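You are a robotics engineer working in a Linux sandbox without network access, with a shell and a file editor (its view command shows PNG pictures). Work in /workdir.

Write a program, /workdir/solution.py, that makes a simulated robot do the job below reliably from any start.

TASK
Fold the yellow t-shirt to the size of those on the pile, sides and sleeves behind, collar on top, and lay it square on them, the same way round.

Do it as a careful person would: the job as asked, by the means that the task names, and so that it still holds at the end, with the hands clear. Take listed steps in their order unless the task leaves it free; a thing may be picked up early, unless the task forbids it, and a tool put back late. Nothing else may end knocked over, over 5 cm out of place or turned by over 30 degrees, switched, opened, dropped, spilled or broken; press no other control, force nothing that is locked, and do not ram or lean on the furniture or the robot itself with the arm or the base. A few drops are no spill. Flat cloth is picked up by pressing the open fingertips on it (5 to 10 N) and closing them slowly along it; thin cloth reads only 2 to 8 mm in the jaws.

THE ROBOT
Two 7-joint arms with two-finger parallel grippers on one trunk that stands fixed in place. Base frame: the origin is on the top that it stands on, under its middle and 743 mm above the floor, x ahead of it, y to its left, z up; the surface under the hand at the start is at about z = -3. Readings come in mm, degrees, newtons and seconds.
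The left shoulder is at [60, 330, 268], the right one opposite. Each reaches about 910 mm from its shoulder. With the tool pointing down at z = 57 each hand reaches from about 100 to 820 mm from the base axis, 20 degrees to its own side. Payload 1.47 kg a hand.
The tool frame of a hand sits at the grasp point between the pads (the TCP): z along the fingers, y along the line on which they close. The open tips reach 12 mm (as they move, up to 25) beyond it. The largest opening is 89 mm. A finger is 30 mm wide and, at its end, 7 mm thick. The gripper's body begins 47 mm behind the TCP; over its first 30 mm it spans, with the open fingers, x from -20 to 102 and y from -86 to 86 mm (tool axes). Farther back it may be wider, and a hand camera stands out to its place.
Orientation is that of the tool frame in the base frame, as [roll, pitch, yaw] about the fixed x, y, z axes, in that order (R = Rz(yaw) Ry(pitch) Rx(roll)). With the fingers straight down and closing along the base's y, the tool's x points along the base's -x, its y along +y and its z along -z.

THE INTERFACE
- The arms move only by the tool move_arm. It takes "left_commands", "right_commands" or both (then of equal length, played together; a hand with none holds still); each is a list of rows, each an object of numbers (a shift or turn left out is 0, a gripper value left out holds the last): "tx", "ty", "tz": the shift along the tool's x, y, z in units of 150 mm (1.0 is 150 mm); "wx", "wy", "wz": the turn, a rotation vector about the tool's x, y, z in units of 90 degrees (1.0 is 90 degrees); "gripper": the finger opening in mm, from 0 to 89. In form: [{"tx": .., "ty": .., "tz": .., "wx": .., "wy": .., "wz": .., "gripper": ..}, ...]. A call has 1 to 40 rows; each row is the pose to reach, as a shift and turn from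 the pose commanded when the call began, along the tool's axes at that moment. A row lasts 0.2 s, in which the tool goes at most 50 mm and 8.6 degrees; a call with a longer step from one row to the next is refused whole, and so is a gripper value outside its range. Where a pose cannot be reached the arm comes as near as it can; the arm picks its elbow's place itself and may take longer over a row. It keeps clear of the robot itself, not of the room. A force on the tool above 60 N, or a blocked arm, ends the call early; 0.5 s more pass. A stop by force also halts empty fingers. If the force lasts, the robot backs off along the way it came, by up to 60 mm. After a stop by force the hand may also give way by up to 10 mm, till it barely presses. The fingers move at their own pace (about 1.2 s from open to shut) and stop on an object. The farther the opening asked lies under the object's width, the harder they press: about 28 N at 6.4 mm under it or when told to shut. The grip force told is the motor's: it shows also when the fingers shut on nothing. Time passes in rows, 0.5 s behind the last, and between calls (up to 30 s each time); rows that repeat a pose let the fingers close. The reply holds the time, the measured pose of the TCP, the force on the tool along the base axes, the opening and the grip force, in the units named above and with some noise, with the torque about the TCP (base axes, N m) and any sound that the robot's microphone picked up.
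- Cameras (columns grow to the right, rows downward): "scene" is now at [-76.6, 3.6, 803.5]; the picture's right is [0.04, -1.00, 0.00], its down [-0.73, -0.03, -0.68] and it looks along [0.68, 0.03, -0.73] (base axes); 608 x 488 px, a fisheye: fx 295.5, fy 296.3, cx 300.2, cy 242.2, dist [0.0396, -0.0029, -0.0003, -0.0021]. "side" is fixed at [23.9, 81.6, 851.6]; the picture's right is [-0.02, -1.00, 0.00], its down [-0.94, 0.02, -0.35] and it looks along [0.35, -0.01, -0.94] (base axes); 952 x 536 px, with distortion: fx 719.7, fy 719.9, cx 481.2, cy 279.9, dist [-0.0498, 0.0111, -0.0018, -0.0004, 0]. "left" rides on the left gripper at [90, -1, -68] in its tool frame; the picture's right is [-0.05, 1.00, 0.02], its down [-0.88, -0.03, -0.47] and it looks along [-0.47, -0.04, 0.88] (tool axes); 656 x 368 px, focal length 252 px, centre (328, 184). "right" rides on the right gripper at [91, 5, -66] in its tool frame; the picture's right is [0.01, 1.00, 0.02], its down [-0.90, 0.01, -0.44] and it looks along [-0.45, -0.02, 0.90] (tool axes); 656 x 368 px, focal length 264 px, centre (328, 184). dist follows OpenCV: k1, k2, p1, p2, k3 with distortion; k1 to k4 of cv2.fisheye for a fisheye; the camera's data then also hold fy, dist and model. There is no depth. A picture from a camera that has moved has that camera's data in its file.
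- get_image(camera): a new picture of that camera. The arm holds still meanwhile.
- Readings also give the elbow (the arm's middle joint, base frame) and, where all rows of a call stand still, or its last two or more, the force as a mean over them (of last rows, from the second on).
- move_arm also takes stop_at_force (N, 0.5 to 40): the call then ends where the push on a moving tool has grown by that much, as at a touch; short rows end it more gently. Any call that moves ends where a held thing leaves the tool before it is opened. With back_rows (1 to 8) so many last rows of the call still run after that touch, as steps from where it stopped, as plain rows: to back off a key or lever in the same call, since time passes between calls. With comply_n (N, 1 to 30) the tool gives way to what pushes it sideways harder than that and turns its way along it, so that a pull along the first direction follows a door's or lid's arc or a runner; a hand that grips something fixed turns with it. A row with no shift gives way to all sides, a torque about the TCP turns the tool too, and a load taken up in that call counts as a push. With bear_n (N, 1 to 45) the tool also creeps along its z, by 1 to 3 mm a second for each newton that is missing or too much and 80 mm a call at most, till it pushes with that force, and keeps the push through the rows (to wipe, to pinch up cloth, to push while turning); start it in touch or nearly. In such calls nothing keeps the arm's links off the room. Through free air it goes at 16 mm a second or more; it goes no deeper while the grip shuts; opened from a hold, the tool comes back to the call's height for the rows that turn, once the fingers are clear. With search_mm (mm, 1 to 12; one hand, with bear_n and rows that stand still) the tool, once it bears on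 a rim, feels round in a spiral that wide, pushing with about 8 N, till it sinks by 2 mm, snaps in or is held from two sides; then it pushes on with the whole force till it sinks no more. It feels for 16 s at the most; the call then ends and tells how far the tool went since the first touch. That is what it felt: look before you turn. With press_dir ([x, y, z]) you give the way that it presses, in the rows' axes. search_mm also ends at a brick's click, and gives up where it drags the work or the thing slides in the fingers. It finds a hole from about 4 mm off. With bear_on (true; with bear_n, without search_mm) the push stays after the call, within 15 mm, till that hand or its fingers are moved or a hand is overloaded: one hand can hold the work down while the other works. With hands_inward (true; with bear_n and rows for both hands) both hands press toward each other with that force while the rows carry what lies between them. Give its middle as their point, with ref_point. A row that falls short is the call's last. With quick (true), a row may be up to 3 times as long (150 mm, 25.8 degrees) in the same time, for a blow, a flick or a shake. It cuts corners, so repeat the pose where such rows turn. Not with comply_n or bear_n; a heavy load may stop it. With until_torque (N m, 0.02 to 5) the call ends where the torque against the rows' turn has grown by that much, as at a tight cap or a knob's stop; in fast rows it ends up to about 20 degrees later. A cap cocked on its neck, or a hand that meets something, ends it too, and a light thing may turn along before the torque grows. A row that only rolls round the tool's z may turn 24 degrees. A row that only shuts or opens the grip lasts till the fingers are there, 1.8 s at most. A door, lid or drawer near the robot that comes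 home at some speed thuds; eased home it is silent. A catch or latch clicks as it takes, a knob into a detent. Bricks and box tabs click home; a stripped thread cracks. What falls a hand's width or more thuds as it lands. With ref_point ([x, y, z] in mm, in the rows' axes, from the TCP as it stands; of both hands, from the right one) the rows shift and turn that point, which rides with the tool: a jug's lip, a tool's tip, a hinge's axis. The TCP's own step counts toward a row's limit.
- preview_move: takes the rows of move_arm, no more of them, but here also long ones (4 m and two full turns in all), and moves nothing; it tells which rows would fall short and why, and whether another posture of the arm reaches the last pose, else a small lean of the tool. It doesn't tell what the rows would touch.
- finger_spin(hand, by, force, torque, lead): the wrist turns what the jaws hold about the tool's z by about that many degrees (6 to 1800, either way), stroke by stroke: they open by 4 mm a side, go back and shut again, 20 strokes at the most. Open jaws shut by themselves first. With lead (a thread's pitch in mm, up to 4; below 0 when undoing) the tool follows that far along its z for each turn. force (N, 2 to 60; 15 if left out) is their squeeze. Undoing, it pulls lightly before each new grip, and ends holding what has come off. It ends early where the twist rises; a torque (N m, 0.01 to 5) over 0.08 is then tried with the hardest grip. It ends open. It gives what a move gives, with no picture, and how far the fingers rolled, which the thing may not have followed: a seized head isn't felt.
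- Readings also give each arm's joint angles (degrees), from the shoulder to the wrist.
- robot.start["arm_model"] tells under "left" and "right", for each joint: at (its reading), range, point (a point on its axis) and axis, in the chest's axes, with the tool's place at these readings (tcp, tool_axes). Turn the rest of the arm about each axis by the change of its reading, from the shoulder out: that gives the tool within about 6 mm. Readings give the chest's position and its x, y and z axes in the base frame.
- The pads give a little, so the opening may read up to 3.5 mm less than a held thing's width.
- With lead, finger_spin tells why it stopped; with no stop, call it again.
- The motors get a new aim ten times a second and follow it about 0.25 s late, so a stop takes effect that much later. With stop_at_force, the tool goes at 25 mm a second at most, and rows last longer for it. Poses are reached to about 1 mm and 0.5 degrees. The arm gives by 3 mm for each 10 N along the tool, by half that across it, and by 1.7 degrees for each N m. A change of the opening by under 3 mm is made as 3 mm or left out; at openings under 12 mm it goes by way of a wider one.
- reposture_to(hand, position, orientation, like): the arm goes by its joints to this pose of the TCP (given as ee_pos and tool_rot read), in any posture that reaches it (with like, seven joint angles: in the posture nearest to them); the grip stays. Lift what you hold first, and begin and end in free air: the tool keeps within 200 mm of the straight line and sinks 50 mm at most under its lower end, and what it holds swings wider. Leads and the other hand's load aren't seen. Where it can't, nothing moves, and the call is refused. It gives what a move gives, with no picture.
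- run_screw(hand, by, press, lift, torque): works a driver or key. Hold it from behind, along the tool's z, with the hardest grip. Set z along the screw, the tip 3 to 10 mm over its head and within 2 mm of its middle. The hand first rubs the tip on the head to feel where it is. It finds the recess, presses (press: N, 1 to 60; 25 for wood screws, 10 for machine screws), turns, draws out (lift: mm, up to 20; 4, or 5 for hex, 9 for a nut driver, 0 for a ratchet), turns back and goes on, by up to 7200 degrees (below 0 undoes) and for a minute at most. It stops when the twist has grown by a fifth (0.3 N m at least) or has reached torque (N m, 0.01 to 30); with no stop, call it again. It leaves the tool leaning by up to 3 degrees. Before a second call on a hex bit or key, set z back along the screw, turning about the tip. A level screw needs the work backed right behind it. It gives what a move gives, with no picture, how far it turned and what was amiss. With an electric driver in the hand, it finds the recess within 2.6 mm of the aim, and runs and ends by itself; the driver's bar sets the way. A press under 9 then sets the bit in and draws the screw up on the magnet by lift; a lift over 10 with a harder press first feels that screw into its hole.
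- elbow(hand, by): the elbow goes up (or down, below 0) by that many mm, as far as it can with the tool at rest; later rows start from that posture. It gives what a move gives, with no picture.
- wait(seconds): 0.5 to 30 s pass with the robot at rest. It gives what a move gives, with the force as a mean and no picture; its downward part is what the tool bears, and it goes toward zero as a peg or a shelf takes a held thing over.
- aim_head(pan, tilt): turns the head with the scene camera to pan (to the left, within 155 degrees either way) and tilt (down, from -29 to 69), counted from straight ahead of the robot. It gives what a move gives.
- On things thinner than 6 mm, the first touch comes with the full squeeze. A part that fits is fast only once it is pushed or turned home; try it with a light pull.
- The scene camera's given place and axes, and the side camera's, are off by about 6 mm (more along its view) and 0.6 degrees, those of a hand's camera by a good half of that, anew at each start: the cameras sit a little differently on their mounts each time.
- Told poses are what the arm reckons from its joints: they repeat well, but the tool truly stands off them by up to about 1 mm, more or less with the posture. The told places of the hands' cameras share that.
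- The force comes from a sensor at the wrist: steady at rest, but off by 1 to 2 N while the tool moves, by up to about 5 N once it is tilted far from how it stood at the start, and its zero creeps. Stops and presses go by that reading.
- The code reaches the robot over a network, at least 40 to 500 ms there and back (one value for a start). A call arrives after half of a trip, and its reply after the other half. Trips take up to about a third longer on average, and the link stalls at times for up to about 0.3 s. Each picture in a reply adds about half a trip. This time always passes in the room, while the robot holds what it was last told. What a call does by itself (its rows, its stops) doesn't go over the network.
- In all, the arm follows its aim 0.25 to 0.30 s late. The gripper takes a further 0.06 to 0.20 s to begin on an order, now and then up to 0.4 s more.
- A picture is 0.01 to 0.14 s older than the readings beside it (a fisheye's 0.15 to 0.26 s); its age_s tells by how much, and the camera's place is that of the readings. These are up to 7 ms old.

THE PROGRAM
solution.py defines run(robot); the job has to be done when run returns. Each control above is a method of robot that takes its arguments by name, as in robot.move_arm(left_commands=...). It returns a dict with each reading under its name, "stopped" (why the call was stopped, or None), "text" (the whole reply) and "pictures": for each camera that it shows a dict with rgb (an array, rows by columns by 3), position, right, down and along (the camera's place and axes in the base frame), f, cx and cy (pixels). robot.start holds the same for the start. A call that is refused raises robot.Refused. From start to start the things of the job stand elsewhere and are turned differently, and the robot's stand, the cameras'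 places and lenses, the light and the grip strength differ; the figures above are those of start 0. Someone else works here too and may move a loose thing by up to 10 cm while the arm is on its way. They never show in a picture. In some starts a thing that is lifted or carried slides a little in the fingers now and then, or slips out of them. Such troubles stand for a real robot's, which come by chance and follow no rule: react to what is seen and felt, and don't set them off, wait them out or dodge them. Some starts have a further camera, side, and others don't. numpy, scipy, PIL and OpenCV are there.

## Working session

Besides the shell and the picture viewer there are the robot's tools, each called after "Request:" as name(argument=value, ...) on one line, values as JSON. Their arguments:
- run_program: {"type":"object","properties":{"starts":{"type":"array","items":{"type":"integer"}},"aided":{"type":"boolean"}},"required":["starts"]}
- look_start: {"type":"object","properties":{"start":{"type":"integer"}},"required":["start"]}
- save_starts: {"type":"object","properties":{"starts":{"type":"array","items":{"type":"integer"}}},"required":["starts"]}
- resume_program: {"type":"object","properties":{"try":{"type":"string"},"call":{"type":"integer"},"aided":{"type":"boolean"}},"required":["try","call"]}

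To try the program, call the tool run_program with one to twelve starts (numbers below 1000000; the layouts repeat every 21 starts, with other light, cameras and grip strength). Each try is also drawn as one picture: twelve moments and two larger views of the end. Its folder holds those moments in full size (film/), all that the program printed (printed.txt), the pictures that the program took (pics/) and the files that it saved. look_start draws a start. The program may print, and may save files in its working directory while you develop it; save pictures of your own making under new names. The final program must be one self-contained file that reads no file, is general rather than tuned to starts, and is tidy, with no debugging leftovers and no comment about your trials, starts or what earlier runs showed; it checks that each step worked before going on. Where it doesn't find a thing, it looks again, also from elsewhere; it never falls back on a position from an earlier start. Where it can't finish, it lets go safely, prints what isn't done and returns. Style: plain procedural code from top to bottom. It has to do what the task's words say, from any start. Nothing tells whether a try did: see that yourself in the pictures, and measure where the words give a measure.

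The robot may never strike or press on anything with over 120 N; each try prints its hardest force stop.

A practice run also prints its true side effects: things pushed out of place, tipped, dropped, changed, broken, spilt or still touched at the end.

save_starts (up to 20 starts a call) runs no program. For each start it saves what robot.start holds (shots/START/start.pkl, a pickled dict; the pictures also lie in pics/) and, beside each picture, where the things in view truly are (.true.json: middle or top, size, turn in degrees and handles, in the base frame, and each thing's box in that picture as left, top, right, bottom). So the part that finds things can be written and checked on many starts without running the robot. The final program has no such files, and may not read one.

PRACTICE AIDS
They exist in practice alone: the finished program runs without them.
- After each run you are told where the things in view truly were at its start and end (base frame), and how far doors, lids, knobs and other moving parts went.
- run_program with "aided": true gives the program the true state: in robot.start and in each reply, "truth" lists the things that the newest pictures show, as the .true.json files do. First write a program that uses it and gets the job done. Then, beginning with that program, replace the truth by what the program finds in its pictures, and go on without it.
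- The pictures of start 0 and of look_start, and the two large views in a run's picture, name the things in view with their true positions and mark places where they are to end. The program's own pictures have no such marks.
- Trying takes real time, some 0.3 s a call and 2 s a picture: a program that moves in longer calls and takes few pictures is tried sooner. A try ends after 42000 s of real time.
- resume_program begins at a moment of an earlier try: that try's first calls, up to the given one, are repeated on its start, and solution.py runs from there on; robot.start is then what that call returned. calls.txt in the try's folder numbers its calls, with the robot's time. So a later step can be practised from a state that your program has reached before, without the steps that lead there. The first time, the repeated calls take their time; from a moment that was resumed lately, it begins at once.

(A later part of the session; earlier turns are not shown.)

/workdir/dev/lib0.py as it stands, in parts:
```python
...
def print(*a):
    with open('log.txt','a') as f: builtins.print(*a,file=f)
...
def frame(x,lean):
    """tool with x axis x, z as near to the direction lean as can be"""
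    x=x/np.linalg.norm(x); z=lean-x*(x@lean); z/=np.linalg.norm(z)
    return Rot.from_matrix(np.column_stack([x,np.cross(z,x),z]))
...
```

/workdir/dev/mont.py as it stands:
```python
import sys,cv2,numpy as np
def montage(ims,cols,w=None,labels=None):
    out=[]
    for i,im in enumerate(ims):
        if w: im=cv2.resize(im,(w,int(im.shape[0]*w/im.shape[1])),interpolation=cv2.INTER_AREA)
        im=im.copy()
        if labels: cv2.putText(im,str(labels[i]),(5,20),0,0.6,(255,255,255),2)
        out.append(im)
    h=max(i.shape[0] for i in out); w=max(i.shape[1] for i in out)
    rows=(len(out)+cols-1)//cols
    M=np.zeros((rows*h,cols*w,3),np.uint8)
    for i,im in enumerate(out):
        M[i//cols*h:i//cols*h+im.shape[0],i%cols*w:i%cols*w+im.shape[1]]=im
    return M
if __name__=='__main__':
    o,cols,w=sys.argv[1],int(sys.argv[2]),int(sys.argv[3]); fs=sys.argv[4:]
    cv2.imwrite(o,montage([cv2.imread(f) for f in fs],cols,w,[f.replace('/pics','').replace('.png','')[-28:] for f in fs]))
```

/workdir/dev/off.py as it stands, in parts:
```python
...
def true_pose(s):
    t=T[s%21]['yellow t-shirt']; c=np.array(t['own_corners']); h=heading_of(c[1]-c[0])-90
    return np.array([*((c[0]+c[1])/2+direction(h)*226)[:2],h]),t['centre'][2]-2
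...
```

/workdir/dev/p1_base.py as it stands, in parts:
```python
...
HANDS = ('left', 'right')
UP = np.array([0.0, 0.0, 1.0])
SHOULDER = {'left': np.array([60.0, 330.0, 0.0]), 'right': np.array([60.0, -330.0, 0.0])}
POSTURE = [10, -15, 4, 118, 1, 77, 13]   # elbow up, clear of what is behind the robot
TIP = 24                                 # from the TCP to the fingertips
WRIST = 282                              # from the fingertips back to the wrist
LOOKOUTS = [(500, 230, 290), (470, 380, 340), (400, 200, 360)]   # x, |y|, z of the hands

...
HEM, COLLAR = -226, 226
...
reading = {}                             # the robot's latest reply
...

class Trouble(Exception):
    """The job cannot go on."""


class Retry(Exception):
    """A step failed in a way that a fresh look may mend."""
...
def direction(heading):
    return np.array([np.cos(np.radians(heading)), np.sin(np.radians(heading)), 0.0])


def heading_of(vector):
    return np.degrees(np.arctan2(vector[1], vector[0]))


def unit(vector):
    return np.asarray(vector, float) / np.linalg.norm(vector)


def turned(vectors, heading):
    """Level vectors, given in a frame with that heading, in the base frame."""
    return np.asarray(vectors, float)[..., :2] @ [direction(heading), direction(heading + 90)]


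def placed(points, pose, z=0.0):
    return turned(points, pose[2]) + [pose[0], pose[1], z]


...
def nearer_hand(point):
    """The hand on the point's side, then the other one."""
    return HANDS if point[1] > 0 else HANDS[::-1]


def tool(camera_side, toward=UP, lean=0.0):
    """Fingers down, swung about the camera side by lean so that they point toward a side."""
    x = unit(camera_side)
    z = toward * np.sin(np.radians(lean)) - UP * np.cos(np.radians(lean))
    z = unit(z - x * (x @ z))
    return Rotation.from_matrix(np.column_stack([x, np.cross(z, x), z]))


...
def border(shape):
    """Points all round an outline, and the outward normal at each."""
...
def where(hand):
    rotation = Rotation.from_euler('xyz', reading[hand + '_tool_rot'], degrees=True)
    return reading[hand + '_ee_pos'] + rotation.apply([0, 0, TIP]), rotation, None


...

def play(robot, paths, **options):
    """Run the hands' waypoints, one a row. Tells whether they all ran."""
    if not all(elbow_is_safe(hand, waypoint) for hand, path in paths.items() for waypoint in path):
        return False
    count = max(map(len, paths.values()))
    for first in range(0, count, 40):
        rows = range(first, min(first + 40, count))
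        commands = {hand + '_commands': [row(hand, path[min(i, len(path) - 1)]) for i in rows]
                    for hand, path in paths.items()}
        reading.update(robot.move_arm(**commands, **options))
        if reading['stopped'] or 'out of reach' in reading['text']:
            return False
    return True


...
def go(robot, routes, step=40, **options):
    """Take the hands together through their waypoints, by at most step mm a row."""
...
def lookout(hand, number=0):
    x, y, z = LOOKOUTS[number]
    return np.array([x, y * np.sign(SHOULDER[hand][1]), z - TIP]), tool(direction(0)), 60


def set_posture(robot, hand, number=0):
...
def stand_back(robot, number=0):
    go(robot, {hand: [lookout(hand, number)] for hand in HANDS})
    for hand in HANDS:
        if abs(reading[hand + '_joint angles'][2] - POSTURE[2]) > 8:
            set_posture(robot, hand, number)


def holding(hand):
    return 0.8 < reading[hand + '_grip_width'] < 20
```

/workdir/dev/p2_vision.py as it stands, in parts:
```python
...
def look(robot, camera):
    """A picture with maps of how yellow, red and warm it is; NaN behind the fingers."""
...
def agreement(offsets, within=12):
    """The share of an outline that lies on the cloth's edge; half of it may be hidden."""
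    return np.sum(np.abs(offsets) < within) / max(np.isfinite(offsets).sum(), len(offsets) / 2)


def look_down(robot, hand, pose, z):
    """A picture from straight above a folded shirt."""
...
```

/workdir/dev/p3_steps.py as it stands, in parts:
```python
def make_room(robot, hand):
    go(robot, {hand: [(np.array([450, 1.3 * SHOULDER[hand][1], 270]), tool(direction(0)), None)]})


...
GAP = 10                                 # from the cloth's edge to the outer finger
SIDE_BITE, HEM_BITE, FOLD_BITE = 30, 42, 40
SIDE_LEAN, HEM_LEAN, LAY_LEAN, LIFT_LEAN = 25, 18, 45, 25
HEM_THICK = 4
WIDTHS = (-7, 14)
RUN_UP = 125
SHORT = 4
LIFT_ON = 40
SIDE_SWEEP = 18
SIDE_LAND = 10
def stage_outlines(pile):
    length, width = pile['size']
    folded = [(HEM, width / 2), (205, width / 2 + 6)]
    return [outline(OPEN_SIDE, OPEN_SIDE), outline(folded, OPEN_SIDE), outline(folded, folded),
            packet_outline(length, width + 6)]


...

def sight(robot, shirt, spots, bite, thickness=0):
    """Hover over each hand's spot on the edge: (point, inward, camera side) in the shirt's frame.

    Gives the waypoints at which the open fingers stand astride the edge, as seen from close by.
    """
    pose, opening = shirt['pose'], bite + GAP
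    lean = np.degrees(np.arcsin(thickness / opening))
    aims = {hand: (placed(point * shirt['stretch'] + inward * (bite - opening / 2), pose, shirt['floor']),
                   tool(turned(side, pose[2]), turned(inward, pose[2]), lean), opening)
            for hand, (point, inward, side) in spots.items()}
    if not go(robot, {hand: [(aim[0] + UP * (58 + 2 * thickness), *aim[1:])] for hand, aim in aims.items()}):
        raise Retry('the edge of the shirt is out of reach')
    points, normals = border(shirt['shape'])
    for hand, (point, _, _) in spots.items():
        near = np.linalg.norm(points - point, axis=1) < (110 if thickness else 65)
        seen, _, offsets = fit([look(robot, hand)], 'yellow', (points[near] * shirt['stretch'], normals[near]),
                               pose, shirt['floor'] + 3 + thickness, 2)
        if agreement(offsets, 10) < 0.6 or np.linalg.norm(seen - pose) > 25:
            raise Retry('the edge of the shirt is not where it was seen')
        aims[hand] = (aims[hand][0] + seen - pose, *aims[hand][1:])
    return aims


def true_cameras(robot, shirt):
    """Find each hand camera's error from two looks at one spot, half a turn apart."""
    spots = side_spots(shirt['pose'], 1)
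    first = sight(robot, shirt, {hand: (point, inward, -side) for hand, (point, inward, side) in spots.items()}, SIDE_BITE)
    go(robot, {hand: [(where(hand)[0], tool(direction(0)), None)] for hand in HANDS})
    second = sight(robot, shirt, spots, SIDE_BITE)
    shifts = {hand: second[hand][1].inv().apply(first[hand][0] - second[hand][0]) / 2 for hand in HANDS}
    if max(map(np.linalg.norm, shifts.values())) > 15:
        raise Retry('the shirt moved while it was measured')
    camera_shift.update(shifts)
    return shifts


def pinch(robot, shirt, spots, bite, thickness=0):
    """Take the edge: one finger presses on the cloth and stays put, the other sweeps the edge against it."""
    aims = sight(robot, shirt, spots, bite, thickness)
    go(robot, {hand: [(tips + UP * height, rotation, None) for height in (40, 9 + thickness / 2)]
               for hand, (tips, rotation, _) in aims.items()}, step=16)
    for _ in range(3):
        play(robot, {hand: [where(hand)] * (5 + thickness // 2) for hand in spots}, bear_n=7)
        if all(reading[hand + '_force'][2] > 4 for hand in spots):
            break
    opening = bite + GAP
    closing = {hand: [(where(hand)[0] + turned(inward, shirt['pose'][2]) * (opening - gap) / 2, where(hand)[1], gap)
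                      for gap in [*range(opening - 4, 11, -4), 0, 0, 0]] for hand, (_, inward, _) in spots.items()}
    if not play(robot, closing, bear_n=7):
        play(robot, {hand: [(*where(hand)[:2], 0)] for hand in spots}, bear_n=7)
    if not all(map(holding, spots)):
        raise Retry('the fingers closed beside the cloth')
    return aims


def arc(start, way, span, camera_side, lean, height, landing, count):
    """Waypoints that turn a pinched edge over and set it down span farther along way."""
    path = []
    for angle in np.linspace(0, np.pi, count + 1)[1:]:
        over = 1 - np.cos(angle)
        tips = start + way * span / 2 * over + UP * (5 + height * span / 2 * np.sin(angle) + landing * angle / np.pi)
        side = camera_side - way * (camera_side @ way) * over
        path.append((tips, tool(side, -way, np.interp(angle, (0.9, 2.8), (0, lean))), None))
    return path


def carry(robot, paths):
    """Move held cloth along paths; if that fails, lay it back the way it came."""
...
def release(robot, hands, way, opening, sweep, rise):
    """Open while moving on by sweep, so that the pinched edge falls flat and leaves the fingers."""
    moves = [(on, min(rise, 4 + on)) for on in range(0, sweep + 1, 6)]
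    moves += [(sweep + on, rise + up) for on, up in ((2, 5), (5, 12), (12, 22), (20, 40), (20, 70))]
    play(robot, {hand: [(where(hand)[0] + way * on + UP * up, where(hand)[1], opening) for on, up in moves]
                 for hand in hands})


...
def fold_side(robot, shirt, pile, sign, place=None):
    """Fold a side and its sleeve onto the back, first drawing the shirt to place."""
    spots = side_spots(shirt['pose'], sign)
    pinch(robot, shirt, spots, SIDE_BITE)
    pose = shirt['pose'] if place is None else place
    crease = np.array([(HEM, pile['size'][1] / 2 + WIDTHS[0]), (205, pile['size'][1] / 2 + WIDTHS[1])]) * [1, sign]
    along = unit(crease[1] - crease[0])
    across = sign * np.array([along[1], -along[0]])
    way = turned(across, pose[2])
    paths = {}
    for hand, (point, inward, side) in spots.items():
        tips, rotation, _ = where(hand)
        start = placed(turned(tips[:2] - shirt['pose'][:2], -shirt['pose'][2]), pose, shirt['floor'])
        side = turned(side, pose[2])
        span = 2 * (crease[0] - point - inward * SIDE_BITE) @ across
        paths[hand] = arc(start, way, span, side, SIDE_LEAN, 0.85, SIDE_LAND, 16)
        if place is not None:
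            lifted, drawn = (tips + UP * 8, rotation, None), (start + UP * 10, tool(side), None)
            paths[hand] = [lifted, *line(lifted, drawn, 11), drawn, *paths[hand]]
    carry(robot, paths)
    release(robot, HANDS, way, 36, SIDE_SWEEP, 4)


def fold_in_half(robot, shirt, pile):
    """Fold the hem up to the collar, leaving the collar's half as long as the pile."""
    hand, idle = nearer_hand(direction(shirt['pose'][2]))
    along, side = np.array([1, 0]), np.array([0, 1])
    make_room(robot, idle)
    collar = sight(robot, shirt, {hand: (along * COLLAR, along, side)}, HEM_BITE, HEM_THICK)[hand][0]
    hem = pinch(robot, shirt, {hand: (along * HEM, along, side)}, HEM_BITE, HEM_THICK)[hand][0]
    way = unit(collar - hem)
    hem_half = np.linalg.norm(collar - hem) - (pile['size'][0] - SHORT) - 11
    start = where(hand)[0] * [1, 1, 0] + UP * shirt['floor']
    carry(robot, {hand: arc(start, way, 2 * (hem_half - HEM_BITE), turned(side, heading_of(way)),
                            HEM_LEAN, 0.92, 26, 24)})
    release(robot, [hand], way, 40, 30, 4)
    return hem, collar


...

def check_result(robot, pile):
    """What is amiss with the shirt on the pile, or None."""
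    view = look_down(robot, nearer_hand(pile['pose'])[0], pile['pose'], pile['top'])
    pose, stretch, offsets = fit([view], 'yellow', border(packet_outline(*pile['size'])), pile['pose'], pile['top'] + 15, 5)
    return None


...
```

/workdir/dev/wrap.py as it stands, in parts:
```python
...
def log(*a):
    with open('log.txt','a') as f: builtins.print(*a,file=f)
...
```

```bash
cd /workdir/dev; cat > e6.py <<'E'
def experiment(robot):
    reading.update(robot.start)
    reading.update(robot.aim_head(pan=0, tilt=50))
    waiting = [hand for hand in HANDS if not set_posture(robot, hand)]
    for hand in waiting: set_posture(robot, hand)
    X=direction(0); inward=direction(-90)
    def T(skew,lean): return tool(X*np.cos(np.radians(skew))+UP*np.sin(np.radians(skew)),inward,lean)
    for y in (-35,190):
      for sl,sr,ll,lr in ((0,0,7,7),(-5,5,7,7),(0,10,7,7),(-10,10,7,7),(0,20,7,7)):
        W=lambda d:{'left':(np.array([430+d/2,y,40.]),T(sl,ll),50),'right':(np.array([430-d/2,y,40.]),T(sr,lr),50)}
        ok=go(robot,{h:[w] for h,w in W(220).items()})
        try: go(robot,{h:[w] for h,w in W(80).items()},step=2.5,stop_at_force=3)
        except robot.Refused: pass
        log('PRE',y,sl,sr,ok,np.round(where('left')[0]-where('right')[0]))
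        if sr==10 and sl==0: look(robot,'scene'); look(robot,'right')
    go(robot,{h:[w] for h,w in W(220).items()})
    stand_back(robot)
E
cat p1_base.py p2_vision.py p3_steps.py wrap.py e6.py > ../solution.py
```

```text
(no output)
```

Request:
run_program(starts=[70], aided=true)

```text
start 70: the program ran to its end; ended at 78 s after 30 calls; force stops 0; side effects: none; picture: runs/014_start70/film.png
truly, at the start (base frame, mm): yellow t-shirt middle [323.0, -20.0, 2.0], its own corners (two of the hem, then the upper outer ends) [[145.0, 204.0, 1.0], [478.0, 219.0, 2.0], [580.0, -123.0, 2.0], [76.0, -146.0, 2.0]], the middle of its top edge [332.0, -223.0, 1.0], 100% lying open; shallow box middle [351.0, -418.0, 29.0], turned 71.0 degrees; folded red t-shirt middle [267.0, 391.0, 30.0], turned 100.0 degrees; folded grey t-shirt middle [255.0, 382.0, 9.0], turned 97.0 degrees
truly, at the end (base frame, mm): yellow t-shirt middle [323.0, -20.0, 2.0], its own corners (two of the hem, then the upper outer ends) [[145.0, 204.0, 1.0], [478.0, 219.0, 2.0], [580.0, -123.0, 2.0], [76.0, -146.0, 2.0]], the middle of its top edge [332.0, -223.0, 1.0], 100% lying open; shallow box middle [351.0, -418.0, 29.0], turned 71.0 degrees; folded red t-shirt middle [267.0, 391.0, 30.0], turned 100.0 degrees; folded grey t-shirt middle [255.0, 382.0, 9.0], turned 97.0 degrees
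```

```bash
cd /workdir/runs; d=$(ls -d 014*); grep -E "PRE|!!|STOP|REF" $d/log.txt | cut -c1-450; python3 -c "
import cv2,glob,numpy as np
f=sorted(glob.glob('$d/pics/*.png'))[4:]; print(f); cv2.imwrite('../dev/m2.png',np.hstack([cv2.imread(i)[:368] if 'right' in i else cv2.resize(cv2.imread(i)[90:274,170:400],None,fx=2,fy=2) for i in f]))"
```

```text
5 experiment t=17(9) l 511 -32 64.6 F1 0 -0.2 w49.9 e337 | r 349 -31 63.6 F-0 -0 0.2 w49.9 e141 STOP stopped in row 14 (right hand): the force on the tool changed by as much as was asked (hand on the other arm); the commanded pose now lies on the row'
PRE -35 0 0 True [162.  -1.   1.]
7 experiment t=22(12) l 503 -31 63.3 F0 -0 -0.1 w49.9 e339 | r 356 -31 64.0 F-0 -0 0.0 w49.9 e136 STOP stopped in row 19 (right hand): the force on the tool changed by as much as was asked (hand on the other arm); the commanded pose now lies on the row'
PRE -35 -5 5 True [142.   1.  -1.]
9 experiment t=27(15) l 501 -31 63.8 F0 -0 0.0 w49.9 e334 | r 354 -31 64.1 F-0 -0 -0.3 w49.9 e129 STOP stopped in row 18 (left hand): the force on the tool changed by as much as was asked (hand on the other arm); the commanded pose now lies on the row's
PRE -35 0 10 True [143.   0.  -1.]
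13 experiment t=34(20) l 494 -31 62.5 F-0 -0 0.3 w49.9 e341 | r 365 -32 62.9 F0 -0 -0.2 w49.9 e134 STOP stopped in row 23 (left hand): the force on the tool changed by as much as was asked (hand on the other arm); the commanded pose now lies on the row's
PRE -35 -10 10 True [121.   0.  -0.]
15 experiment t=40(24) l 489 -32 63.4 F0 -0 0.0 w49.9 e330 | r 362 -31 62.4 F-0 -0 -0.3 w49.9 e125 STOP stopped in row 23 (left hand): the force on the tool changed by as much as was asked (hand on the other arm); the commanded pose now lies on the row's
PRE -35 0 20 True [120.  -0.  -0.]
17 experiment t=46(28) l 510 192 64.8 F0 -0 -0.1 w49.9 e250 | r 347 193 63.2 F-0 -0 0.1 w49.9 e218 STOP stopped in row 15 (right hand): the force on the tool changed by as much as was asked (hand on the other arm); the commanded pose now lies on the row'
PRE 190 0 0 True [163.  -0.   2.]
19 experiment t=52(31) l 503 192 63.3 F-0 0 0.3 w49.9 e257 | r 356 193 63.8 F-0 -0 0.0 w49.9 e210 STOP stopped in row 18 (right hand): the force on the tool changed by as much as was asked (hand on the other arm); the commanded pose now lies on the row'
PRE 190 -5 5 True [143.  -0.  -1.]
21 experiment t=57(35) l 500 192 63.6 F-0 -0 0.1 w49.9 e245 | r 354 193 63.2 F-0 -1 0.0 w49.9 e198 STOP stopped in row 18 (left hand): the force on the tool changed by as much as was asked (hand on the other arm); the commanded pose now lies on the row's
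PRE 190 0 10 True [142.  -0.   0.]
25 experiment t=64(40) l 494 193 63.4 F0 -0 -0.4 w49.9 e261 | r 364 192 62.9 F-1 -1 0.3 w49.9 e200 STOP stopped in row 23 (left hand): the force on the tool changed by as much as was asked (hand on the other arm); the commanded pose now lies on the row's
PRE 190 -10 10 True [122.   1.   0.]
27 experiment t=70(43) l 489 192 63.3 F-1 -0 0.4 w49.9 e239 | r 363 193 63.1 F0 -0 -0.3 w49.9 e179 STOP stopped in row 23 (right hand): the force on the tool changed by as much as was asked (hand on the other arm); the commanded pose now lies on the row'
PRE 190 0 20 True [118.  -0.  -1.]
['014_start70/pics/014_scene.png', '014_start70/pics/015_right.png', '014_start70/pics/031_scene.png', '014_start70/pics/032_right.png']
```

View /workdir/dev/m2.png

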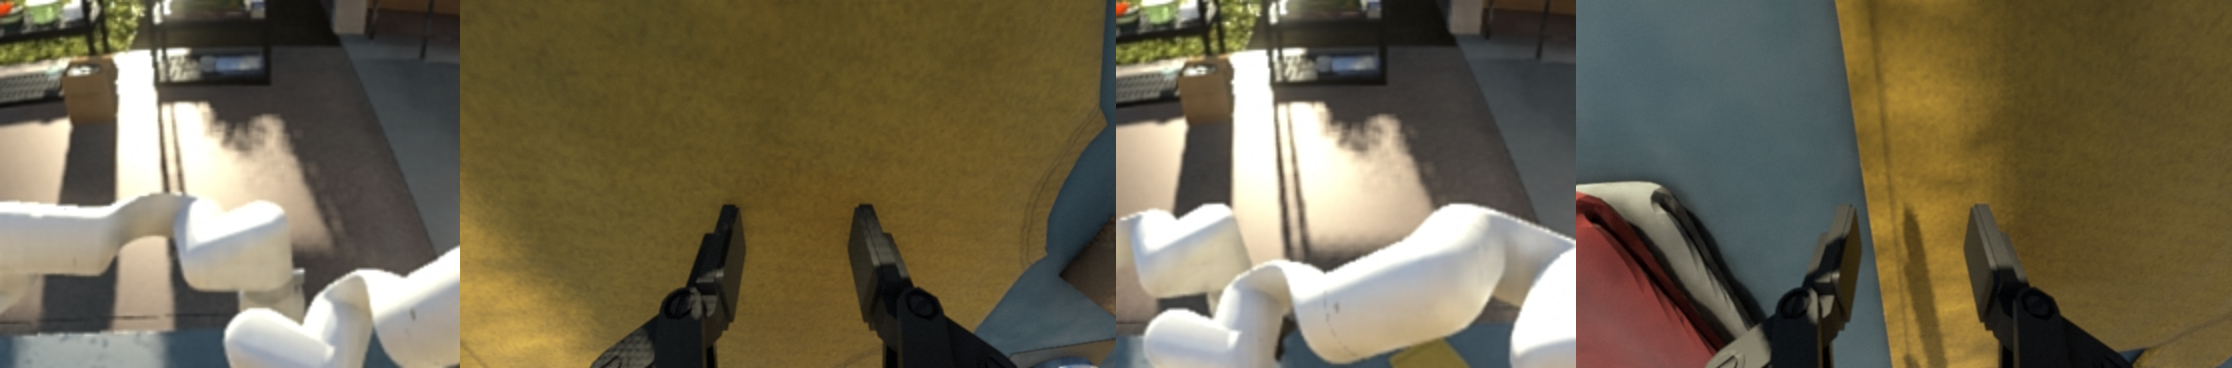

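```bash
cd /workdir/dev; cat > caps.py <<'E'
"""capsule model of both arms"""
import numpy as np, kin
def spheres(h,q):
    t,R,p,ax=kin.fk(h,q); tips=t+R[:,2]*24; S=[]
    def cap(n,a,b,r):
        for k in np.linspace(0,1,int(np.linalg.norm(np.subtract(a,b))/15)+2): S.append((n,np.multiply(a,1-k)+np.multiply(b,k),r))
    L=lambda x,y,z:tips+R@[x,y,-z]
    cap('finger',L(0,0,10),L(0,0,60),17); cap('links',L(0,-45,80),L(0,45,80),21); cap('body',L(0,0,100),L(0,0,170),40)
    cap('cam',L(97,0,105),L(97,0,106),25.5); cap('bracket',L(85,0,120),L(30,0,160),18)
    cap('j7',L(0,0,195),L(0,0,305),48); cap('j6',p[5]-ax[5]*35,p[5]+ax[5]*35,58); cap('j67',p[5],p[6],48)
    cap('fore',p[3],p[4],62); cap('upper',p[1],p[2],62); cap('elbow',p[3]-ax[3]*55,p[3]+ax[3]*55,60)
    cap('base',p[0]*[1,1,0],p[0],65); cap('sh',p[1]-ax[1]*60,p[1]+ax[1]*60,62)
    return [s[0] for s in S],np.array([s[1] for s in S]),np.array([s[2] for s in S])
def clear(ql,qr):
    a,b=spheres('left',ql),spheres('right',qr)
    D=np.linalg.norm(a[1][:,None]-b[1][None],axis=2)-a[2][:,None]-b[2][None]; i,j=np.unravel_index(D.argmin(),D.shape)
    return D[i,j],a[0][i]+'/'+b[0][j]
E
cat > t3.py <<'E'
from off import *; import kin,caps
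X=direction(0); inward=direction(-90)
def Tt(skew,lean): return tool(X*np.cos(np.radians(skew))+UP*np.sin(np.radians(skew)),inward,lean)
for sl,sr,d in((0,0,162),(-5,5,142),(0,10,143),(-10,10,121),(0,20,119)):
    q=[kin.ik(h,POSTURE,np.array([430+s*d/2,-35,40.])-Tt(k,7).apply([0,0,24]),Tt(k,7),np.array([1,1,.2,1,1,1,1]),60)[0] for h,s,k in(('left',1,sl),('right',-1,sr))]
    print(caps.clear(*q))
for s in range(21):
    t=T[s]['folded red t-shirt']; way=-direction(t['yaw']+90); left=np.cross(UP,way); out=[]
    for on,up in((-115,200),(0,120),(63,57),(90,20)):
        tips=np.array([*t['centre'][:2],35])+way*on-left*65+UP*up; best=[]
        for skew in (20,35,50):
            ok=None
            for lean in range(45,-70,-3):
                z=left*np.sin(np.radians(skew))+np.cos(np.radians(skew))*(-way*np.sin(np.radians(lean))-UP*np.cos(np.radians(lean)))
                d=tips-z*270-[60,-330,268]; dz=d@z
                if np.hypot(dz,np.linalg.norm(d-dz*z)-76)<638: ok=lean; break
            best.append(ok)
        out.append(best)
    print(s,out)
E
python3 t3.py
```

```text
(np.float64(-25.570967989441158), 'j6/j7')
(np.float64(-3.905601529505148), 'fore/j7')
(np.float64(0.42263241408274155), 'body/cam')
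(np.float64(-1.863899570214457), 'body/cam')
(np.float64(-1.7570101090614614), 'body/cam')
0 [[24, 45, 45], [0, 18, 39], [-12, 3, 15], [-18, -6, 3]]
1 [[45, 45, 45], [36, 45, 45], [21, 45, 45], [18, 36, 45]]
2 [[45, 45, 45], [45, 45, 45], [27, 45, 45], [21, 45, 45]]
3 [[6, 18, 39], [-12, -6, 0], [-27, -24, -24], [-36, -36, -42]]
4 [[45, 45, 45], [45, 45, 45], [39, 45, 45], [33, 45, 45]]
5 [[36, 45, 45], [12, 27, 45], [0, 12, 24], [-6, 3, 12]]
6 [[45, 45, 45], [45, 45, 45], [45, 45, 45], [45, 45, 45]]
7 [[45, 45, 45], [36, 45, 45], [21, 45, 45], [15, 36, 45]]
8 [[33, 45, 45], [9, 33, 45], [0, 15, 33], [-6, 6, 21]]
9 [[18, 45, 45], [-3, 18, 42], [-15, 0, 15], [-21, -6, 6]]
10 [[45, 45, 45], [36, 45, 45], [21, 39, 45], [15, 30, 45]]
11 [[42, 45, 45], [15, 30, 45], [3, 15, 27], [-3, 9, 18]]
12 [[45, 45, 45], [24, 45, 45], [12, 36, 45], [6, 27, 45]]
13 [[45, 45, 45], [33, 45, 45], [18, 42, 45], [15, 33, 45]]
14 [[45, 45, 45], [30, 45, 45], [18, 45, 45], [12, 33, 45]]
15 [[45, 45, 45], [18, 45, 45], [6, 27, 45], [3, 18, 36]]
16 [[30, 45, 45], [6, 18, 36], [-3, 3, 12], [-9, -3, 3]]
17 [[12, 24, 45], [-9, -3, 6], [-21, -18, -18], [-30, -27, -30]]
18 [[45, 45, 45], [45, 45, 45], [45, 45, 45], [45, 45, 45]]
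19 [[12, 30, 45], [-6, 3, 12], [-21, -15, -9], [-27, -24, -24]]
20 [[45, 45, 45], [45, 45, 45], [45, 45, 45], [45, 45, 45]]
```

```bash
cd /workdir/dev; mkdir -p v1; cp p1_base.py p2_vision.py p3_steps.py v1/
python3 - <<'E'
import re
s=open('p1_base.py').read()
s=s.replace('''def tool(camera_side, toward=UP, lean=0.0):
    """Fingers down, swung about the camera side by lean so that they point toward a side."""
''','''def tool(camera_side, toward=UP, lean=0.0, slant=0.0):
    """Fingers down, then swung by lean toward one finger's side and by slant toward the camera's."""
''').replace('''    return Rotation.from_matrix(np.column_stack([x, np.cross(z, x), z]))
''','''    return Rotation.from_matrix(np.column_stack([x, np.cross(z, x), z])) * Rotation.from_euler('y', slant, degrees=True)
''').replace('''class Trouble(Exception):
    """The job cannot go on."""


''','').replace('''def play(robot''','''def in_reach(hand, tips, rotation):
    """Whether the arm gets there with its elbow still a little bent."""
    x, y, z = rotation.inv().apply(tips - SHOULDER[hand] - UP * SHOULDER_HEIGHT)
    return np.hypot(z - WRIST, np.hypot(x, y) - WRIST_OFFSET) < ARM


def play(robot''').replace('''WRIST = 282                              # from the fingertips back to the wrist
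''','''WRIST, WRIST_OFFSET = 272, 76            # from the fingertips back, then aside, to the wrist
SHOULDER_HEIGHT, ARM = 268, 636          # ARM: from the shoulder to the wrist at most
''')
open('p1_base.py','w').write(s)

s=open('p3_steps.py').read()
a=s.index('def sight('); b=s.index('def true_cameras')
s=s[:a]+'''def drawn_back(waypoint, distance, opening=None):
    return waypoint[0] - waypoint[1].apply([0, 0, distance]), waypoint[1], opening


def shift_near(view, shirt, point, radius, height):
    """How far the cloth's edge round a point of the outline lies from where it is expected."""
    points, normals = border(shirt['shape'])
    near = np.linalg.norm(points - point, axis=1) < radius
    seen, _, offsets = fit([view], 'yellow', (points[near] * shirt['stretch'], normals[near]),
                           shirt['pose'], shirt['floor'] + height, 2)
    if agreement(offsets, 10) < 0.6 or np.linalg.norm(seen - shirt['pose']) > 25:
        raise Retry('the edge of the shirt is not where it was seen')
    return seen - shirt['pose']


def sight(robot, shirt, spots, bite, thickness=0):
    """Hover over each hand's spot on the edge: (point, inward, camera side) in the shirt's frame.

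    Gives the waypoints at which the open fingers stand astride the edge, as seen from close by.
    """
    pose, opening = shirt['pose'], bite + GAP
    lean = np.degrees(np.arcsin(thickness / opening))
    aims = {hand: (placed(point * shirt['stretch'] + inward * (bite - opening / 2), pose, shirt['floor']),
                   tool(turned(side, pose[2]), turned(inward, pose[2]), lean, SLANT[hand] if thickness and len(spots) > 1 else 0), opening)
            for hand, (point, inward, side) in spots.items()}
    if not go(robot, {hand: [drawn_back(aim, 58 + 2 * thickness, opening)] for hand, aim in aims.items()}):
        raise Retry('the edge of the shirt is out of reach')
    return {hand: (aim[0] + shift_near(look(robot, hand), shirt, spots[hand][0], 65 if len(spots) > 1 else 110, 3 + thickness), *aim[1:])
            for hand, aim in aims.items()}


'''+s[b:]
a=s.index('def pinch('); b=s.index('def arc(')
s=s[:a]+'''def pinch(robot, aims, inward, thickness=0):
    """Take the edge: one finger presses on the cloth and stays put, the other sweeps the edge against it."""
    go(robot, {hand: [drawn_back(aim, height) for height in (40, 9 + thickness / 2)]
               for hand, aim in aims.items()}, step=16)
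    for _ in range(3):
        play(robot, {hand: [where(hand)] * (5 + thickness // 2) for hand in aims}, bear_n=7)
        if all(reading[hand + '_force'][2] > 4 for hand in aims):
            break
    closing = {}
    for hand, (_, _, opening) in aims.items():
        tips, rotation, _ = where(hand)
        way = unit(rotation.apply([0, 1, 0]) * [1, 1, 0])
        closing[hand] = [(tips + way * np.sign(way @ inward) * (opening - gap) / 2, rotation, gap)
                         for gap in [*range(opening - 4, 11, -4), 0, 0, 0]]
    if not play(robot, closing, bear_n=7):
        play(robot, {hand: [(*where(hand)[:2], 0)] for hand in aims}, bear_n=7)
    if not all(map(holding, aims)):
        raise Retry('the fingers closed beside the cloth')


'''+s[b:]
s=s.replace('def arc(start, way, span, camera_side, lean, height, landing, count):','def arc(start, way, span, camera_side, lean, height, landing, count, slant=0):').replace('(0, lean))), None))','(0, lean)), slant), None))')
s=s.replace('''    pinch(robot, shirt, spots, SIDE_BITE)
''','''    pinch(robot, sight(robot, shirt, spots, SIDE_BITE), turned([0, -sign], shirt['pose'][2]))
''')
a=s.index('def fold_in_half('); b=s.index('def check_result(')
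s=s[:a]+'''def pinch_end(robot, shirt, bite, thickness):
    """Take the end opposite the collar by both corners, the hands side by side."""
    heading = shirt['pose'][2]
    along, left = direction(heading), direction(heading + 90)
    spots = {hand: ((shirt['shape'][0] - [0, INSET]) * [1, SIGN[hand]], np.array([1, 0]), np.array([0, 1]))
             for hand in HANDS}
    end = placed(shirt['shape'][0] * shirt['stretch'] * [1, 0], shirt['pose'])
    go(robot, {hand: [(end + SIGN[hand] * (105 * left + [0, aside, 0]) + UP * height,
                       tool(left, slant=SLANT[hand]), None) for aside, height in ((200, 220), (0, 140))]
               for hand in HANDS})
    aims = sight(robot, shirt, spots, bite, thickness)
    missing = max(SPACING - (aims['left'][0] - aims['right'][0]) @ left, 0)
    aims = {hand: (aim[0] + SIGN[hand] * left * missing / 2, *aim[1:]) for hand, aim in aims.items()}
    pinch(robot, aims, along, thickness)
    return {hand: aim[0] - along * (bite - GAP) / 2 for hand, aim in aims.items()}


def fold_in_half(robot, shirt, pile, views):
    """Fold the hem up to the collar, leaving the collar's half as long as the pile."""
    way, left = direction(shirt['pose'][2]), direction(shirt['pose'][2] + 90)
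    neck = np.array([COLLAR, 0])
    collar = placed(neck * shirt['stretch'], shirt['pose'])
    collar += shift_near(views[HANDS.index(nearer_hand(way)[0])], shirt, neck, 110, 5)
    if HEM_HANDS == 2:
        hems = pinch_end(robot, shirt, HEM_BITE, HEM_THICK)
    else:
        make_room(robot, 'left')
        aims = sight(robot, shirt, {'right': (-neck, np.array([1, 0]), np.array([0, 1]))}, HEM_BITE, HEM_THICK)
        pinch(robot, aims, way, HEM_THICK)
        hems = {'right': aims['right'][0] - way * (HEM_BITE - GAP) / 2}
    paths = {}
    for hand, hem in hems.items():
        hem_half = (collar - hem) @ way - (pile['size'][0] - SHORT) - 11
        start = where(hand)[0] * [1, 1, 0] + UP * shirt['floor']
        paths[hand] = arc(start, way, 2 * (hem_half - HEM_BITE), left, HEM_LEAN, 0.92, 26, 24, SLANT[hand] * (HEM_HANDS - 1))
    carry(robot, paths)
    release(robot, list(paths), way, 40, 30, 4)
    return hems, collar


def side_by_side(middle, heading, spacing, lean, slant):
    """Waypoints of both hands on a level bar across heading, pointing back by as much of lean as they reach."""
    way, left = direction(heading), direction(heading + 90)
    waypoints = {}
    for hand in HANDS:
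        tips = middle + SIGN[hand] * left * spacing / 2
        for less in np.arange(lean, -60, -1):
            rotation = tool(left, -way, less, SLANT[hand] + slant * (1 if hand == 'right' else 0.4))
            if in_reach(hand, tips, rotation):
                break
        waypoints[hand] = (tips, rotation, None)
    return waypoints


def go_side_by_side(robot, stations, step):
    routes = {hand: [station[hand] for station in stations] for hand in HANDS}
    if not (go(robot, routes, step) and all(map(holding, HANDS))):
        raise Retry('the folded shirt slipped, or the arms could not follow')


def lay_on_pile(robot, shirt, pile):
    """Lift the packet by its fold, hang it behind the pile and draw it forward onto it."""
    hand, idle = nearer_hand(pile['pose'])
    make_room(robot, idle)
    view = look_down(robot, hand, shirt['pose'], shirt['floor'])
    pose, stretch, offsets = fit([view], 'yellow', border(shirt['shape']), shirt['pose'], shirt['floor'] + 12, 5)
    go(robot, {hand: [lookout(hand)]})
    if agreement(offsets, 15) < 0.6:
        raise Retry('the folded shirt is not where it was seen')
    shirt = dict(shirt, pose=pose, stretch=stretch)
    pinch_end(robot, shirt, FOLD_BITE, 6)
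    transfer(robot, shirt, pile)


def transfer(robot, shirt, pile):
    heading = shirt['pose'][2]
    start = (where('left')[0] + where('right')[0]) / 2
    spacing = np.linalg.norm(where('left')[0] - where('right')[0]) + SPREAD
    lifted = start + direction(heading) * LIFT_ON + UP * (pile['top'] + 235)
    go_side_by_side(robot, [side_by_side(start + (lifted - start) * [on, on, up], heading, spacing, lean, 0)
                            for on, up, lean in ((0, 0.15, -LIFT_LEAN), (0.3, 0.45, -LIFT_LEAN),
                                                 (0.9, 0.75, -LIFT_LEAN / 2), (1, 1, 0))], 18)

    way = -direction(pile['pose'][2])
    turn = (heading_of(way) - heading + 180) % 360 - 180
    middle = placed([0, 0], pile['pose'], pile['top'])
    above = middle + UP * 235 - way * 20
    go_side_by_side(robot, [side_by_side(lifted + (above - lifted) * share, heading + turn * share, spacing,
                                         25 * share, 8 * share) for share in np.linspace(0, 1, 13)[1:]], 25)
    end = -2 * shirt['shape'][0, 0] * shirt['stretch'][0] - END - pile['size'][0] / 2
    drape = [side_by_side(middle + way * on + UP * up, heading + turn, spacing, LAY_LEAN, slant)
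             for on, up, slant in ((-RUN_UP + 10, 225, 10), (-RUN_UP, 180, 10), (-65, 163, 12), (10, 115, 15),
                                   (end - 25, 58, 17), (end, 20, 17))]
    for part in (drape[:2], drape[2:4], drape[4:]):
        go_side_by_side(robot, part, 15)
    go(robot, {'right': [drawn_back(where('right'), back, 40) for back in (0, 0, 0, 10, 30, 90)]}, step=20)
    release(robot, ['left'], way, 45, 30, 12)
    go(robot, {'right': [(where('right')[0] + [0, -150, 80], where('right')[1], None), lookout('right')]})


'''+s[b:]
s=s.replace('fold_in_half(robot, shirt, pile)\n','fold_in_half(robot, shirt, pile, views)\n')
s=s.replace('''RUN_UP = 125
SHORT = 4
LIFT_ON = 40
''','''RUN_UP = 115
SHORT = 4
LIFT_ON = 70
END = 26
SPREAD = 4
HEM_HANDS = 2
INSET, SPACING = 21, 120
SIGN = {'left': 1, 'right': -1}
SLANT = {'left': -12, 'right': 15}
''').replace('= 25, 18, 45, 25','= 25, 18, 45, 20')
s=s.replace('''    release(robot, list(paths), way, 40, 30, 4)
''','''    release(robot, list(paths), way, 40, 30, 4)
    part_hands(robot)
''').replace('''def pinch_end(''','''def part_hands(robot):
    """Take hands that work side by side apart, each toward its own side of the robot."""
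    apart = (where('left')[0] - where('right')[0]) * [1, 1, 0]
    if np.linalg.norm(apart) < 250:
        go(robot, {hand: [(where(hand)[0] + SIGN[hand] * (40 * unit(apart) + [0, aside, 0]) + UP * up,
                           where(hand)[1], None) for aside, up in ((0, 20), (170, 60))] for hand in HANDS})


def pinch_end(''')
open('p3_steps.py','w').write(s)
E
cat > t4.py <<'E'
"""kinematic dry run of the two-handed steps with the capsule model"""
from off import *; import kin,caps,sys
class Fake:
    class Refused(Exception): pass
    def __init__(s):
        s.q={h:kin.ik(h,POSTURE,lookout(h)[0]+UP*24,lookout(h)[1])[0] for h in HANDS}; s.stat={}
        for h in HANDS: s.put(h,lookout(h)[0]+UP*24,lookout(h)[1])
    def put(s,h,p,R): reading.update({h+'_ee_pos':p,h+'_tool_rot':R.as_euler('xyz',degrees=True),h+'_grip_width':5,h+'_force':[0,0,7],h+'_joint angles':s.q[h],'stopped':None,'text':''})
    def reposture_to(s,hand,position,orientation,like):
        R=Rotation.from_euler('xyz',orientation,degrees=True); s.q[hand]=kin.ik(hand,like,np.array(position),R,np.array([1,1,.05,1,1,1,1]))[0]; s.put(hand,np.array(position),R); return {}
    def move_arm(s,**kw):
        fr=sys._getframe(1)
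        while fr.f_code.co_name in('play','go','go_side_by_side'): fr=fr.f_back
        st=s.stat.setdefault(s.tag+fr.f_code.co_name[:8]+str(fr.f_lineno),[999,'',0,999,0])
        P={h:(np.array(reading[h+'_ee_pos']),where(h)[1]) for h in HANDS if h+'_commands' in kw}
        for i in range(len(kw[next(iter(P))+'_commands'])):
            for h,(p,R) in P.items():
                c=kw[h+'_commands'][i]; t=p+R.apply([c['tx'],c['ty'],c['tz']])*150; Q=R*Rotation.from_rotvec(np.array([c['wx'],c['wy'],c['wz']])*90,degrees=True)
                q,e,pts=kin.ik(h,s.q[h],t,Q); st[4]=max(st[4],abs(q-s.q[h]).max()); s.q[h]=q; s.put(h,t,Q); st[2]=max(st[2],e); st[3]=min(st[3],pts[3][0])
            c=caps.clear(s.q['left'],s.q['right'])
            if c[0]<st[0]: st[:2]=c
        return {}
def shift_near(*a): return np.zeros(3)
def look(robot,h): return dict(position=reading[h+'_ee_pos']+where(h)[1].apply([90,0,-68]),along=where(h)[1].apply([-.46,0,.888]))
def fit(v,c,e,pose,z,f): return pose,np.ones(2),np.zeros(9)
_safe=elbow_is_safe
def elbow_is_safe(h,w):
    if not _safe(h,w): bad.append((h,np.round(w[0]).tolist()))
    return True
for s in map(int,sys.argv[1:]) if sys.argv[1:] else range(21):
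    t=T[s]['folded red t-shirt']; pile=dict(pose=np.array([*t['centre'][:2],t['yaw']+90]),size=np.array([221,176.]),top=38); r=Fake(); bad=[]
    p=true_pose(s)[0]; p[0]=425; p[2]+=(0,-10,10)[s%3]; sh=stage_outlines(pile)
    r.tag='H'; fold_in_half(r,dict(pose=p,shape=sh[2],stretch=np.ones(2),floor=0),pile,[0,0]); stand_back(r)
    r.tag='L'; look_down(r,'left',pile['pose'],40); p=np.r_[placed([118,0],p)[:2],p[2]]
    lay_on_pile(r,dict(pose=p,shape=sh[3],stretch=np.ones(2),floor=0),pile); r.tag='E'; check_result(r,pile); stand_back(r)
    print(s,round(p[2]),' '.join('%s:%s%s%s%s'%(k,'%d%s'%(v[0],v[1]) if v[0]<18 else '',' err%d'%v[2] if v[2]>1 else '',' elb%d'%v[3] if v[3]<-50 else '',' dq%d'%v[4] if v[4]>22 else '') for k,v in r.stat.items() if v[0]<18 or v[2]>1 or v[3]<-50 or v[4]>22),bad[:2])
E
time python3 t4.py
```

```text
Traceback (most recent call last):
  File "/workdir/dev/t4.py", line 33, in <module>
    r.tag='H'; fold_in_half(r,dict(pose=p,shape=sh[2],stretch=np.ones(2),floor=0),pile,[0,0]); stand_back(r)
               ~~~~~~~~~~~~^^^^^^^^^^^^^^^^^^^^^^^^^^^^^^^^^^^^^^^^^^^^^^^^^^^^^^^^^^^^^^^^^^
  File "/workdir/dev/p3_steps.py", line 288, in fold_in_half
    collar += shift_near(views[HANDS.index(nearer_hand(way)[0])], shirt, neck, 110, 5)
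              ~~~~~~~~~~^^^^^^^^^^^^^^^^^^^^^^^^^^^^^^^^^^^^^^^^^^^^^^^^^^^^^^^^^^^^^^
  File "/workdir/dev/p3_steps.py", line 101, in shift_near
    seen, _, offsets = fit([view], 'yellow', (points[near] * shirt['stretch'], normals[near]),
                       ~~~^^^^^^^^^^^^^^^^^^^^^^^^^^^^^^^^^^^^^^^^^^^^^^^^^^^^^^^^^^^^^^^^^^^^
  File "/workdir/dev/p2_vision.py", line 100, in fit
    offsets = np.array([edge_offsets(view, colour, arms + [*state[:2], 0], ways, z, span) for view in views])
                        ~~~~~~~~~~~~^^^^^^^^^^^^^^^^^^^^^^^^^^^^^^^^^^^^^^^^^^^^^^^^^^^^^
  File "/workdir/dev/p2_vision.py", line 84, in edge_offsets
    values = sample(view, colour, points[:, None] + normals[:, None] * steps[:, None], z)
  File "/workdir/dev/p2_vision.py", line 44, in sample
    columns, rows = pixels(view, np.dstack([points[..., :2], np.full(points.shape[:2], z)]))
                    ~~~~~~^^^^^^^^^^^^^^^^^^^^^^^^^^^^^^^^^^^^^^^^^^^^^^^^^^^^^^^^^^^^^^^^^^
  File "/workdir/dev/p2_vision.py", line 5, in pixels
    x, y, z = (np.dot(points - view['position'], view[axis]) for axis in ('right', 'down', 'along'))
    ^^^^^^^
  File "/workdir/dev/p2_vision.py", line 5, in <genexpr>
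    x, y, z = (np.dot(points - view['position'], view[axis]) for axis in ('right', 'down', 'along'))
                               ~~~~^^^^^^^^^^^^
TypeError: 'int' object is not subscriptable

real	0m0.387s
user	0m0.478s
sys	0m0.051s
```

```bash
cd /workdir/dev; sed -i "s/^from off import \*; import kin,caps,sys/exec(open('off.py').read()); import kin,caps,sys/" t4.py; time python3 t4.py 0 1 2 3 6 7 9 17 18 20
```

```text
0 -83 Hpinch_en273:6fore/j7 Hsight118:12fore/j7 Hcarry170:17body/cam err38 Hrelease184:15j67/cam err80 Hpart_han262: err102 elb-115 Hstand_ba182: elb-83 dq27 Lpinch_en273: elb-148 Lsight118: dq37 Ltransfer346: elb-74 Ltransfer354: elb-71 Elook_dow126: dq26 [('right', [344.0, -252.0, 133.0]), ('right', [344.0, -286.0, 141.0])]
1 -103 Hpinch_en273:-49fore/j7 Hsight118:-38fore/j7 Hpinch139:-15fore/j7 Hpinch142:-7fore/j7 Hpinch151:-7fore/j7 Hcarry170:-29j67/cam err62 elb-104 dq23 Hrelease184:-34j67/cam err100 elb-192 Hpart_han262:4j67/cam err127 elb-218 Hstand_ba182: elb-81 Lpinch_en273: elb-152 Lsight118: dq28 Ltransfer346: elb-121 Ltransfer354: elb-120 [('right', [328.0, -157.0, 143.0]), ('right', [325.0, -172.0, 128.0])]
2 -61 Hpinch_en273: elb-127 Hcarry170: err76 dq23 Hrelease184: err124 Hpart_han262: err139 Hstand_ba182: err29 dq27 Lpinch_en273: elb-148 [('right', [259.0, -108.0, 226.0]), ('right', [225.0, -91.0, 220.0])]
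3 -80 Hcarry170: err43 dq24 Hrelease184:17body/cam err85 Hpart_han262: err106 elb-87 Hstand_ba182: err488 elb-59 dq22 Llook_dow126: err1344 elb-122 dq218 Llay_on_p333: err752 Lpinch_en273: err526 elb-143 Lsight118: err507 dq28 Lpinch139: err485 Lpinch142: err471 Lpinch151: err480 Ltransfer346: err608 elb-67 Ltransfer354:-3upper/finger err710 elb-66 Ltransfer361:-68elbow/body err1342 elb-236 dq139 Lrelease184: err1076 elb-222 Elook_dow126: err1052 elb-235 Estand_ba182: err1346 elb-236 dq79 [('right', [341.0, -239.0, 227.0]), ('right', [323.0, -208.0, 220.0])]
6 -92 Hpinch_en273:-8fore/j7 Hsight118:-2fore/j7 Hpinch139:10fore/j7 Hpinch142:15fore/j7 Hpinch151:15fore/j7 Hcarry170:7fore/j7 err64 elb-75 dq25 Hrelease184:10body/cam err104 elb-97 Hpart_han262: err129 elb-182 Hstand_ba182: err488 elb-124 Llook_dow126: err1352 elb-236 dq157 Llay_on_p333: err969 dq154 Lpinch_en273: err585 elb-161 Lsight118: err567 Lpinch139: err547 Lpinch142: err537 Lpinch151: err563 Ltransfer346: err748 elb-106 Ltransfer354:-71elbow/cam err1120 elb-107 dq158 Ltransfer361:-61upper/finger err593 dq79 Ltransfer362:-49fore/finger Lrelease184:-18fore/cam err313 dq31 Ltransfer364:13fore/cam Elook_dow126: err514 dq25 Estand_ba182: err512 [('right', [326.0, -256.0, 115.0]), ('right', [306.0, -255.0, 125.0])]
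7 -97 Hpinch_en273:-34fore/j7 Hsight118:-23fore/j7 Hpinch139:-3fore/j7 Hpinch142:3fore/j7 Hpinch151:3fore/j7 Hcarry170:-14fore/j7 err47 elb-71 dq22 Hrelease184:-6j67/cam err85 elb-129 Hpart_han262: err111 elb-217 Hstand_ba182: err488 elb-149 Llook_dow126: err1349 elb-236 dq163 Llay_on_p333: err1338 elb-228 dq107 Lpinch_en273: err579 elb-146 Lsight118: err559 dq34 Lpinch139: err537 Lpinch142: err526 Lpinch151: err551 Ltransfer346: err737 elb-104 Ltransfer354:-71upper/links err1074 elb-106 dq163 Ltransfer361:-68upper/finger err633 dq77 Ltransfer362:-62fore/finger Lrelease184:-21fore/finger err414 Ltransfer364:3fore/finger Elook_dow126: err525 Estand_ba182: err523 [('right', [330.0, -201.0, 35.0]), ('right', [329.0, -207.0, 35.0])]
9 -89 Hpinch_en273:-20fore/j7 Hsight118:-10fore/j7 Hpinch139:7fore/j7 Hpinch142:14fore/j7 Hpinch151:14fore/j7 Hcarry170:-5fore/j7 err21 dq29 Hrelease184:10j67/cam err62 Hpart_han262: err87 elb-164 Hstand_ba182: elb-124 dq22 Lpinch_en273: elb-135 Lsight118: dq31 Ltransfer346: elb-72 Ltransfer354: elb-69 Lrelease184: err12 [('right', [319.0, -192.0, 125.0]), ('right', [319.0, -226.0, 133.0])]
17 -82 Hpinch_en273: elb-71 Hcarry170:16j67/cam err94 elb-73 dq31 Hrelease184: err139 Hpart_han262: err160 elb-93 Hstand_ba182: err488 Llook_dow126: err1402 elb-165 dq205 Llay_on_p333: err792 Lpinch_en273: err558 elb-170 Lsight118: err540 Lpinch139: err520 Lpinch142: err509 Lpinch151: err521 Ltransfer346: err667 elb-102 Ltransfer354: err661 elb-100 Ltransfer361:-74upper/cam err1179 elb-232 dq313 Ltransfer362:-54fore/finger Lrelease184:0fore/finger err686 Elook_dow126: err676 Estand_ba182: err1078 [('right', [348.0, -315.0, 230.0]), ('right', [322.0, -287.0, 220.0])]
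18 -98 Hpinch_en273:-24fore/j7 Hsight118:-16fore/j7 Hpinch139:-1fore/j7 Hpinch142:4fore/j7 Hpinch151:4fore/j7 Hcarry170:-9j67/cam err79 elb-104 Hrelease184:-4j67/cam err118 elb-150 Hpart_han262: err145 elb-216 Hstand_ba182: err4 elb-101 dq28 Lpinch_en273: elb-161 Ltransfer346: elb-122 Ltransfer354: elb-120 Lrelease184: err20 [('right', [340.0, -158.0, 156.0]), ('right', [337.0, -175.0, 143.0])]
20 -79 Hcarry170:17body/cam err50 Hrelease184: err94 Hpart_han262: err116 elb-82 Hstand_ba182: elb-54 dq25 Lpinch_en273: elb-148 Lsight118: dq25 Ltransfer346: elb-73 Ltransfer354: elb-71 [('right', [341.0, -251.0, 227.0]), ('right', [323.0, -222.0, 220.0])]
real	0m13.014s
user	0m13.169s
sys	0m0.044s
```

```bash
cd /workdir/dev; python3 - <<'E'
s=open('p3_steps.py').read()
s=s.replace('''    go(robot, {hand: [(end + SIGN[hand] * (105 * left + [0, aside, 0]) + UP * height,
                       tool(left, slant=SLANT[hand]), None) for aside, height in ((200, 220), (0, 140))]
               for hand in HANDS})
''','''    go(robot, {'left': [(end + 140 * left - 130 * along + UP * 170, tool(left, slant=SLANT['left']), None)]})
    go(robot, {'right': [(end - 70 * left + 30 * along + UP * 110, tool(left, slant=SLANT['right']), None)]})
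''').replace('HEM_HANDS = 2','HEM_HANDS = 1').replace('LIFT_ON = 70','LIFT_ON = 20')
open('p3_steps.py','w').write(s)
E
time python3 t4.py
```

```text
0 -83 Elook_dow126: dq25 []
1 -103 Ltransfer345: elb-74 Ltransfer353: elb-74 []
2 -61 Ltransfer345: elb-52 Ltransfer353: elb-50 Ltransfer360:15sh/links []
3 -80  []
4 -97 Ltransfer345: elb-81 Ltransfer353: elb-81 []
5 -76 Ltransfer345: elb-80 Ltransfer353: elb-79 []
6 -92 Ltransfer345: elb-72 Ltransfer353: elb-72 []
7 -97 Ltransfer345: elb-59 Ltransfer353: elb-61 []
8 -70 Ltransfer345: elb-55 Ltransfer353: elb-50 []
9 -89 Lrelease184: err12 []
10 -103 Ltransfer345: elb-72 Ltransfer353: elb-76 []
11 -76 Ltransfer345: elb-73 Ltransfer353: elb-70 []
12 -82 Ltransfer345: elb-66 Ltransfer353: elb-64 []
13 -98 Ltransfer345: elb-79 Ltransfer353: elb-80 []
14 -77 Ltransfer345: elb-64 Ltransfer353: elb-59 []
15 -73 Ltransfer345: elb-67 Ltransfer353: elb-65 []
16 -100 Ltransfer345: elb-89 Ltransfer353: elb-90 []
17 -82 Ltransfer345: elb-87 Ltransfer353: elb-85 []
18 -98 Ltransfer345: elb-84 Ltransfer353: elb-80 Lrelease184: err20 []
19 -92 Ltransfer345: elb-88 Ltransfer353: elb-86 []
20 -79 Ltransfer345: elb-52 Ltransfer353: elb-50 []
real	0m14.919s
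user	0m15.083s
sys	0m0.036s
```

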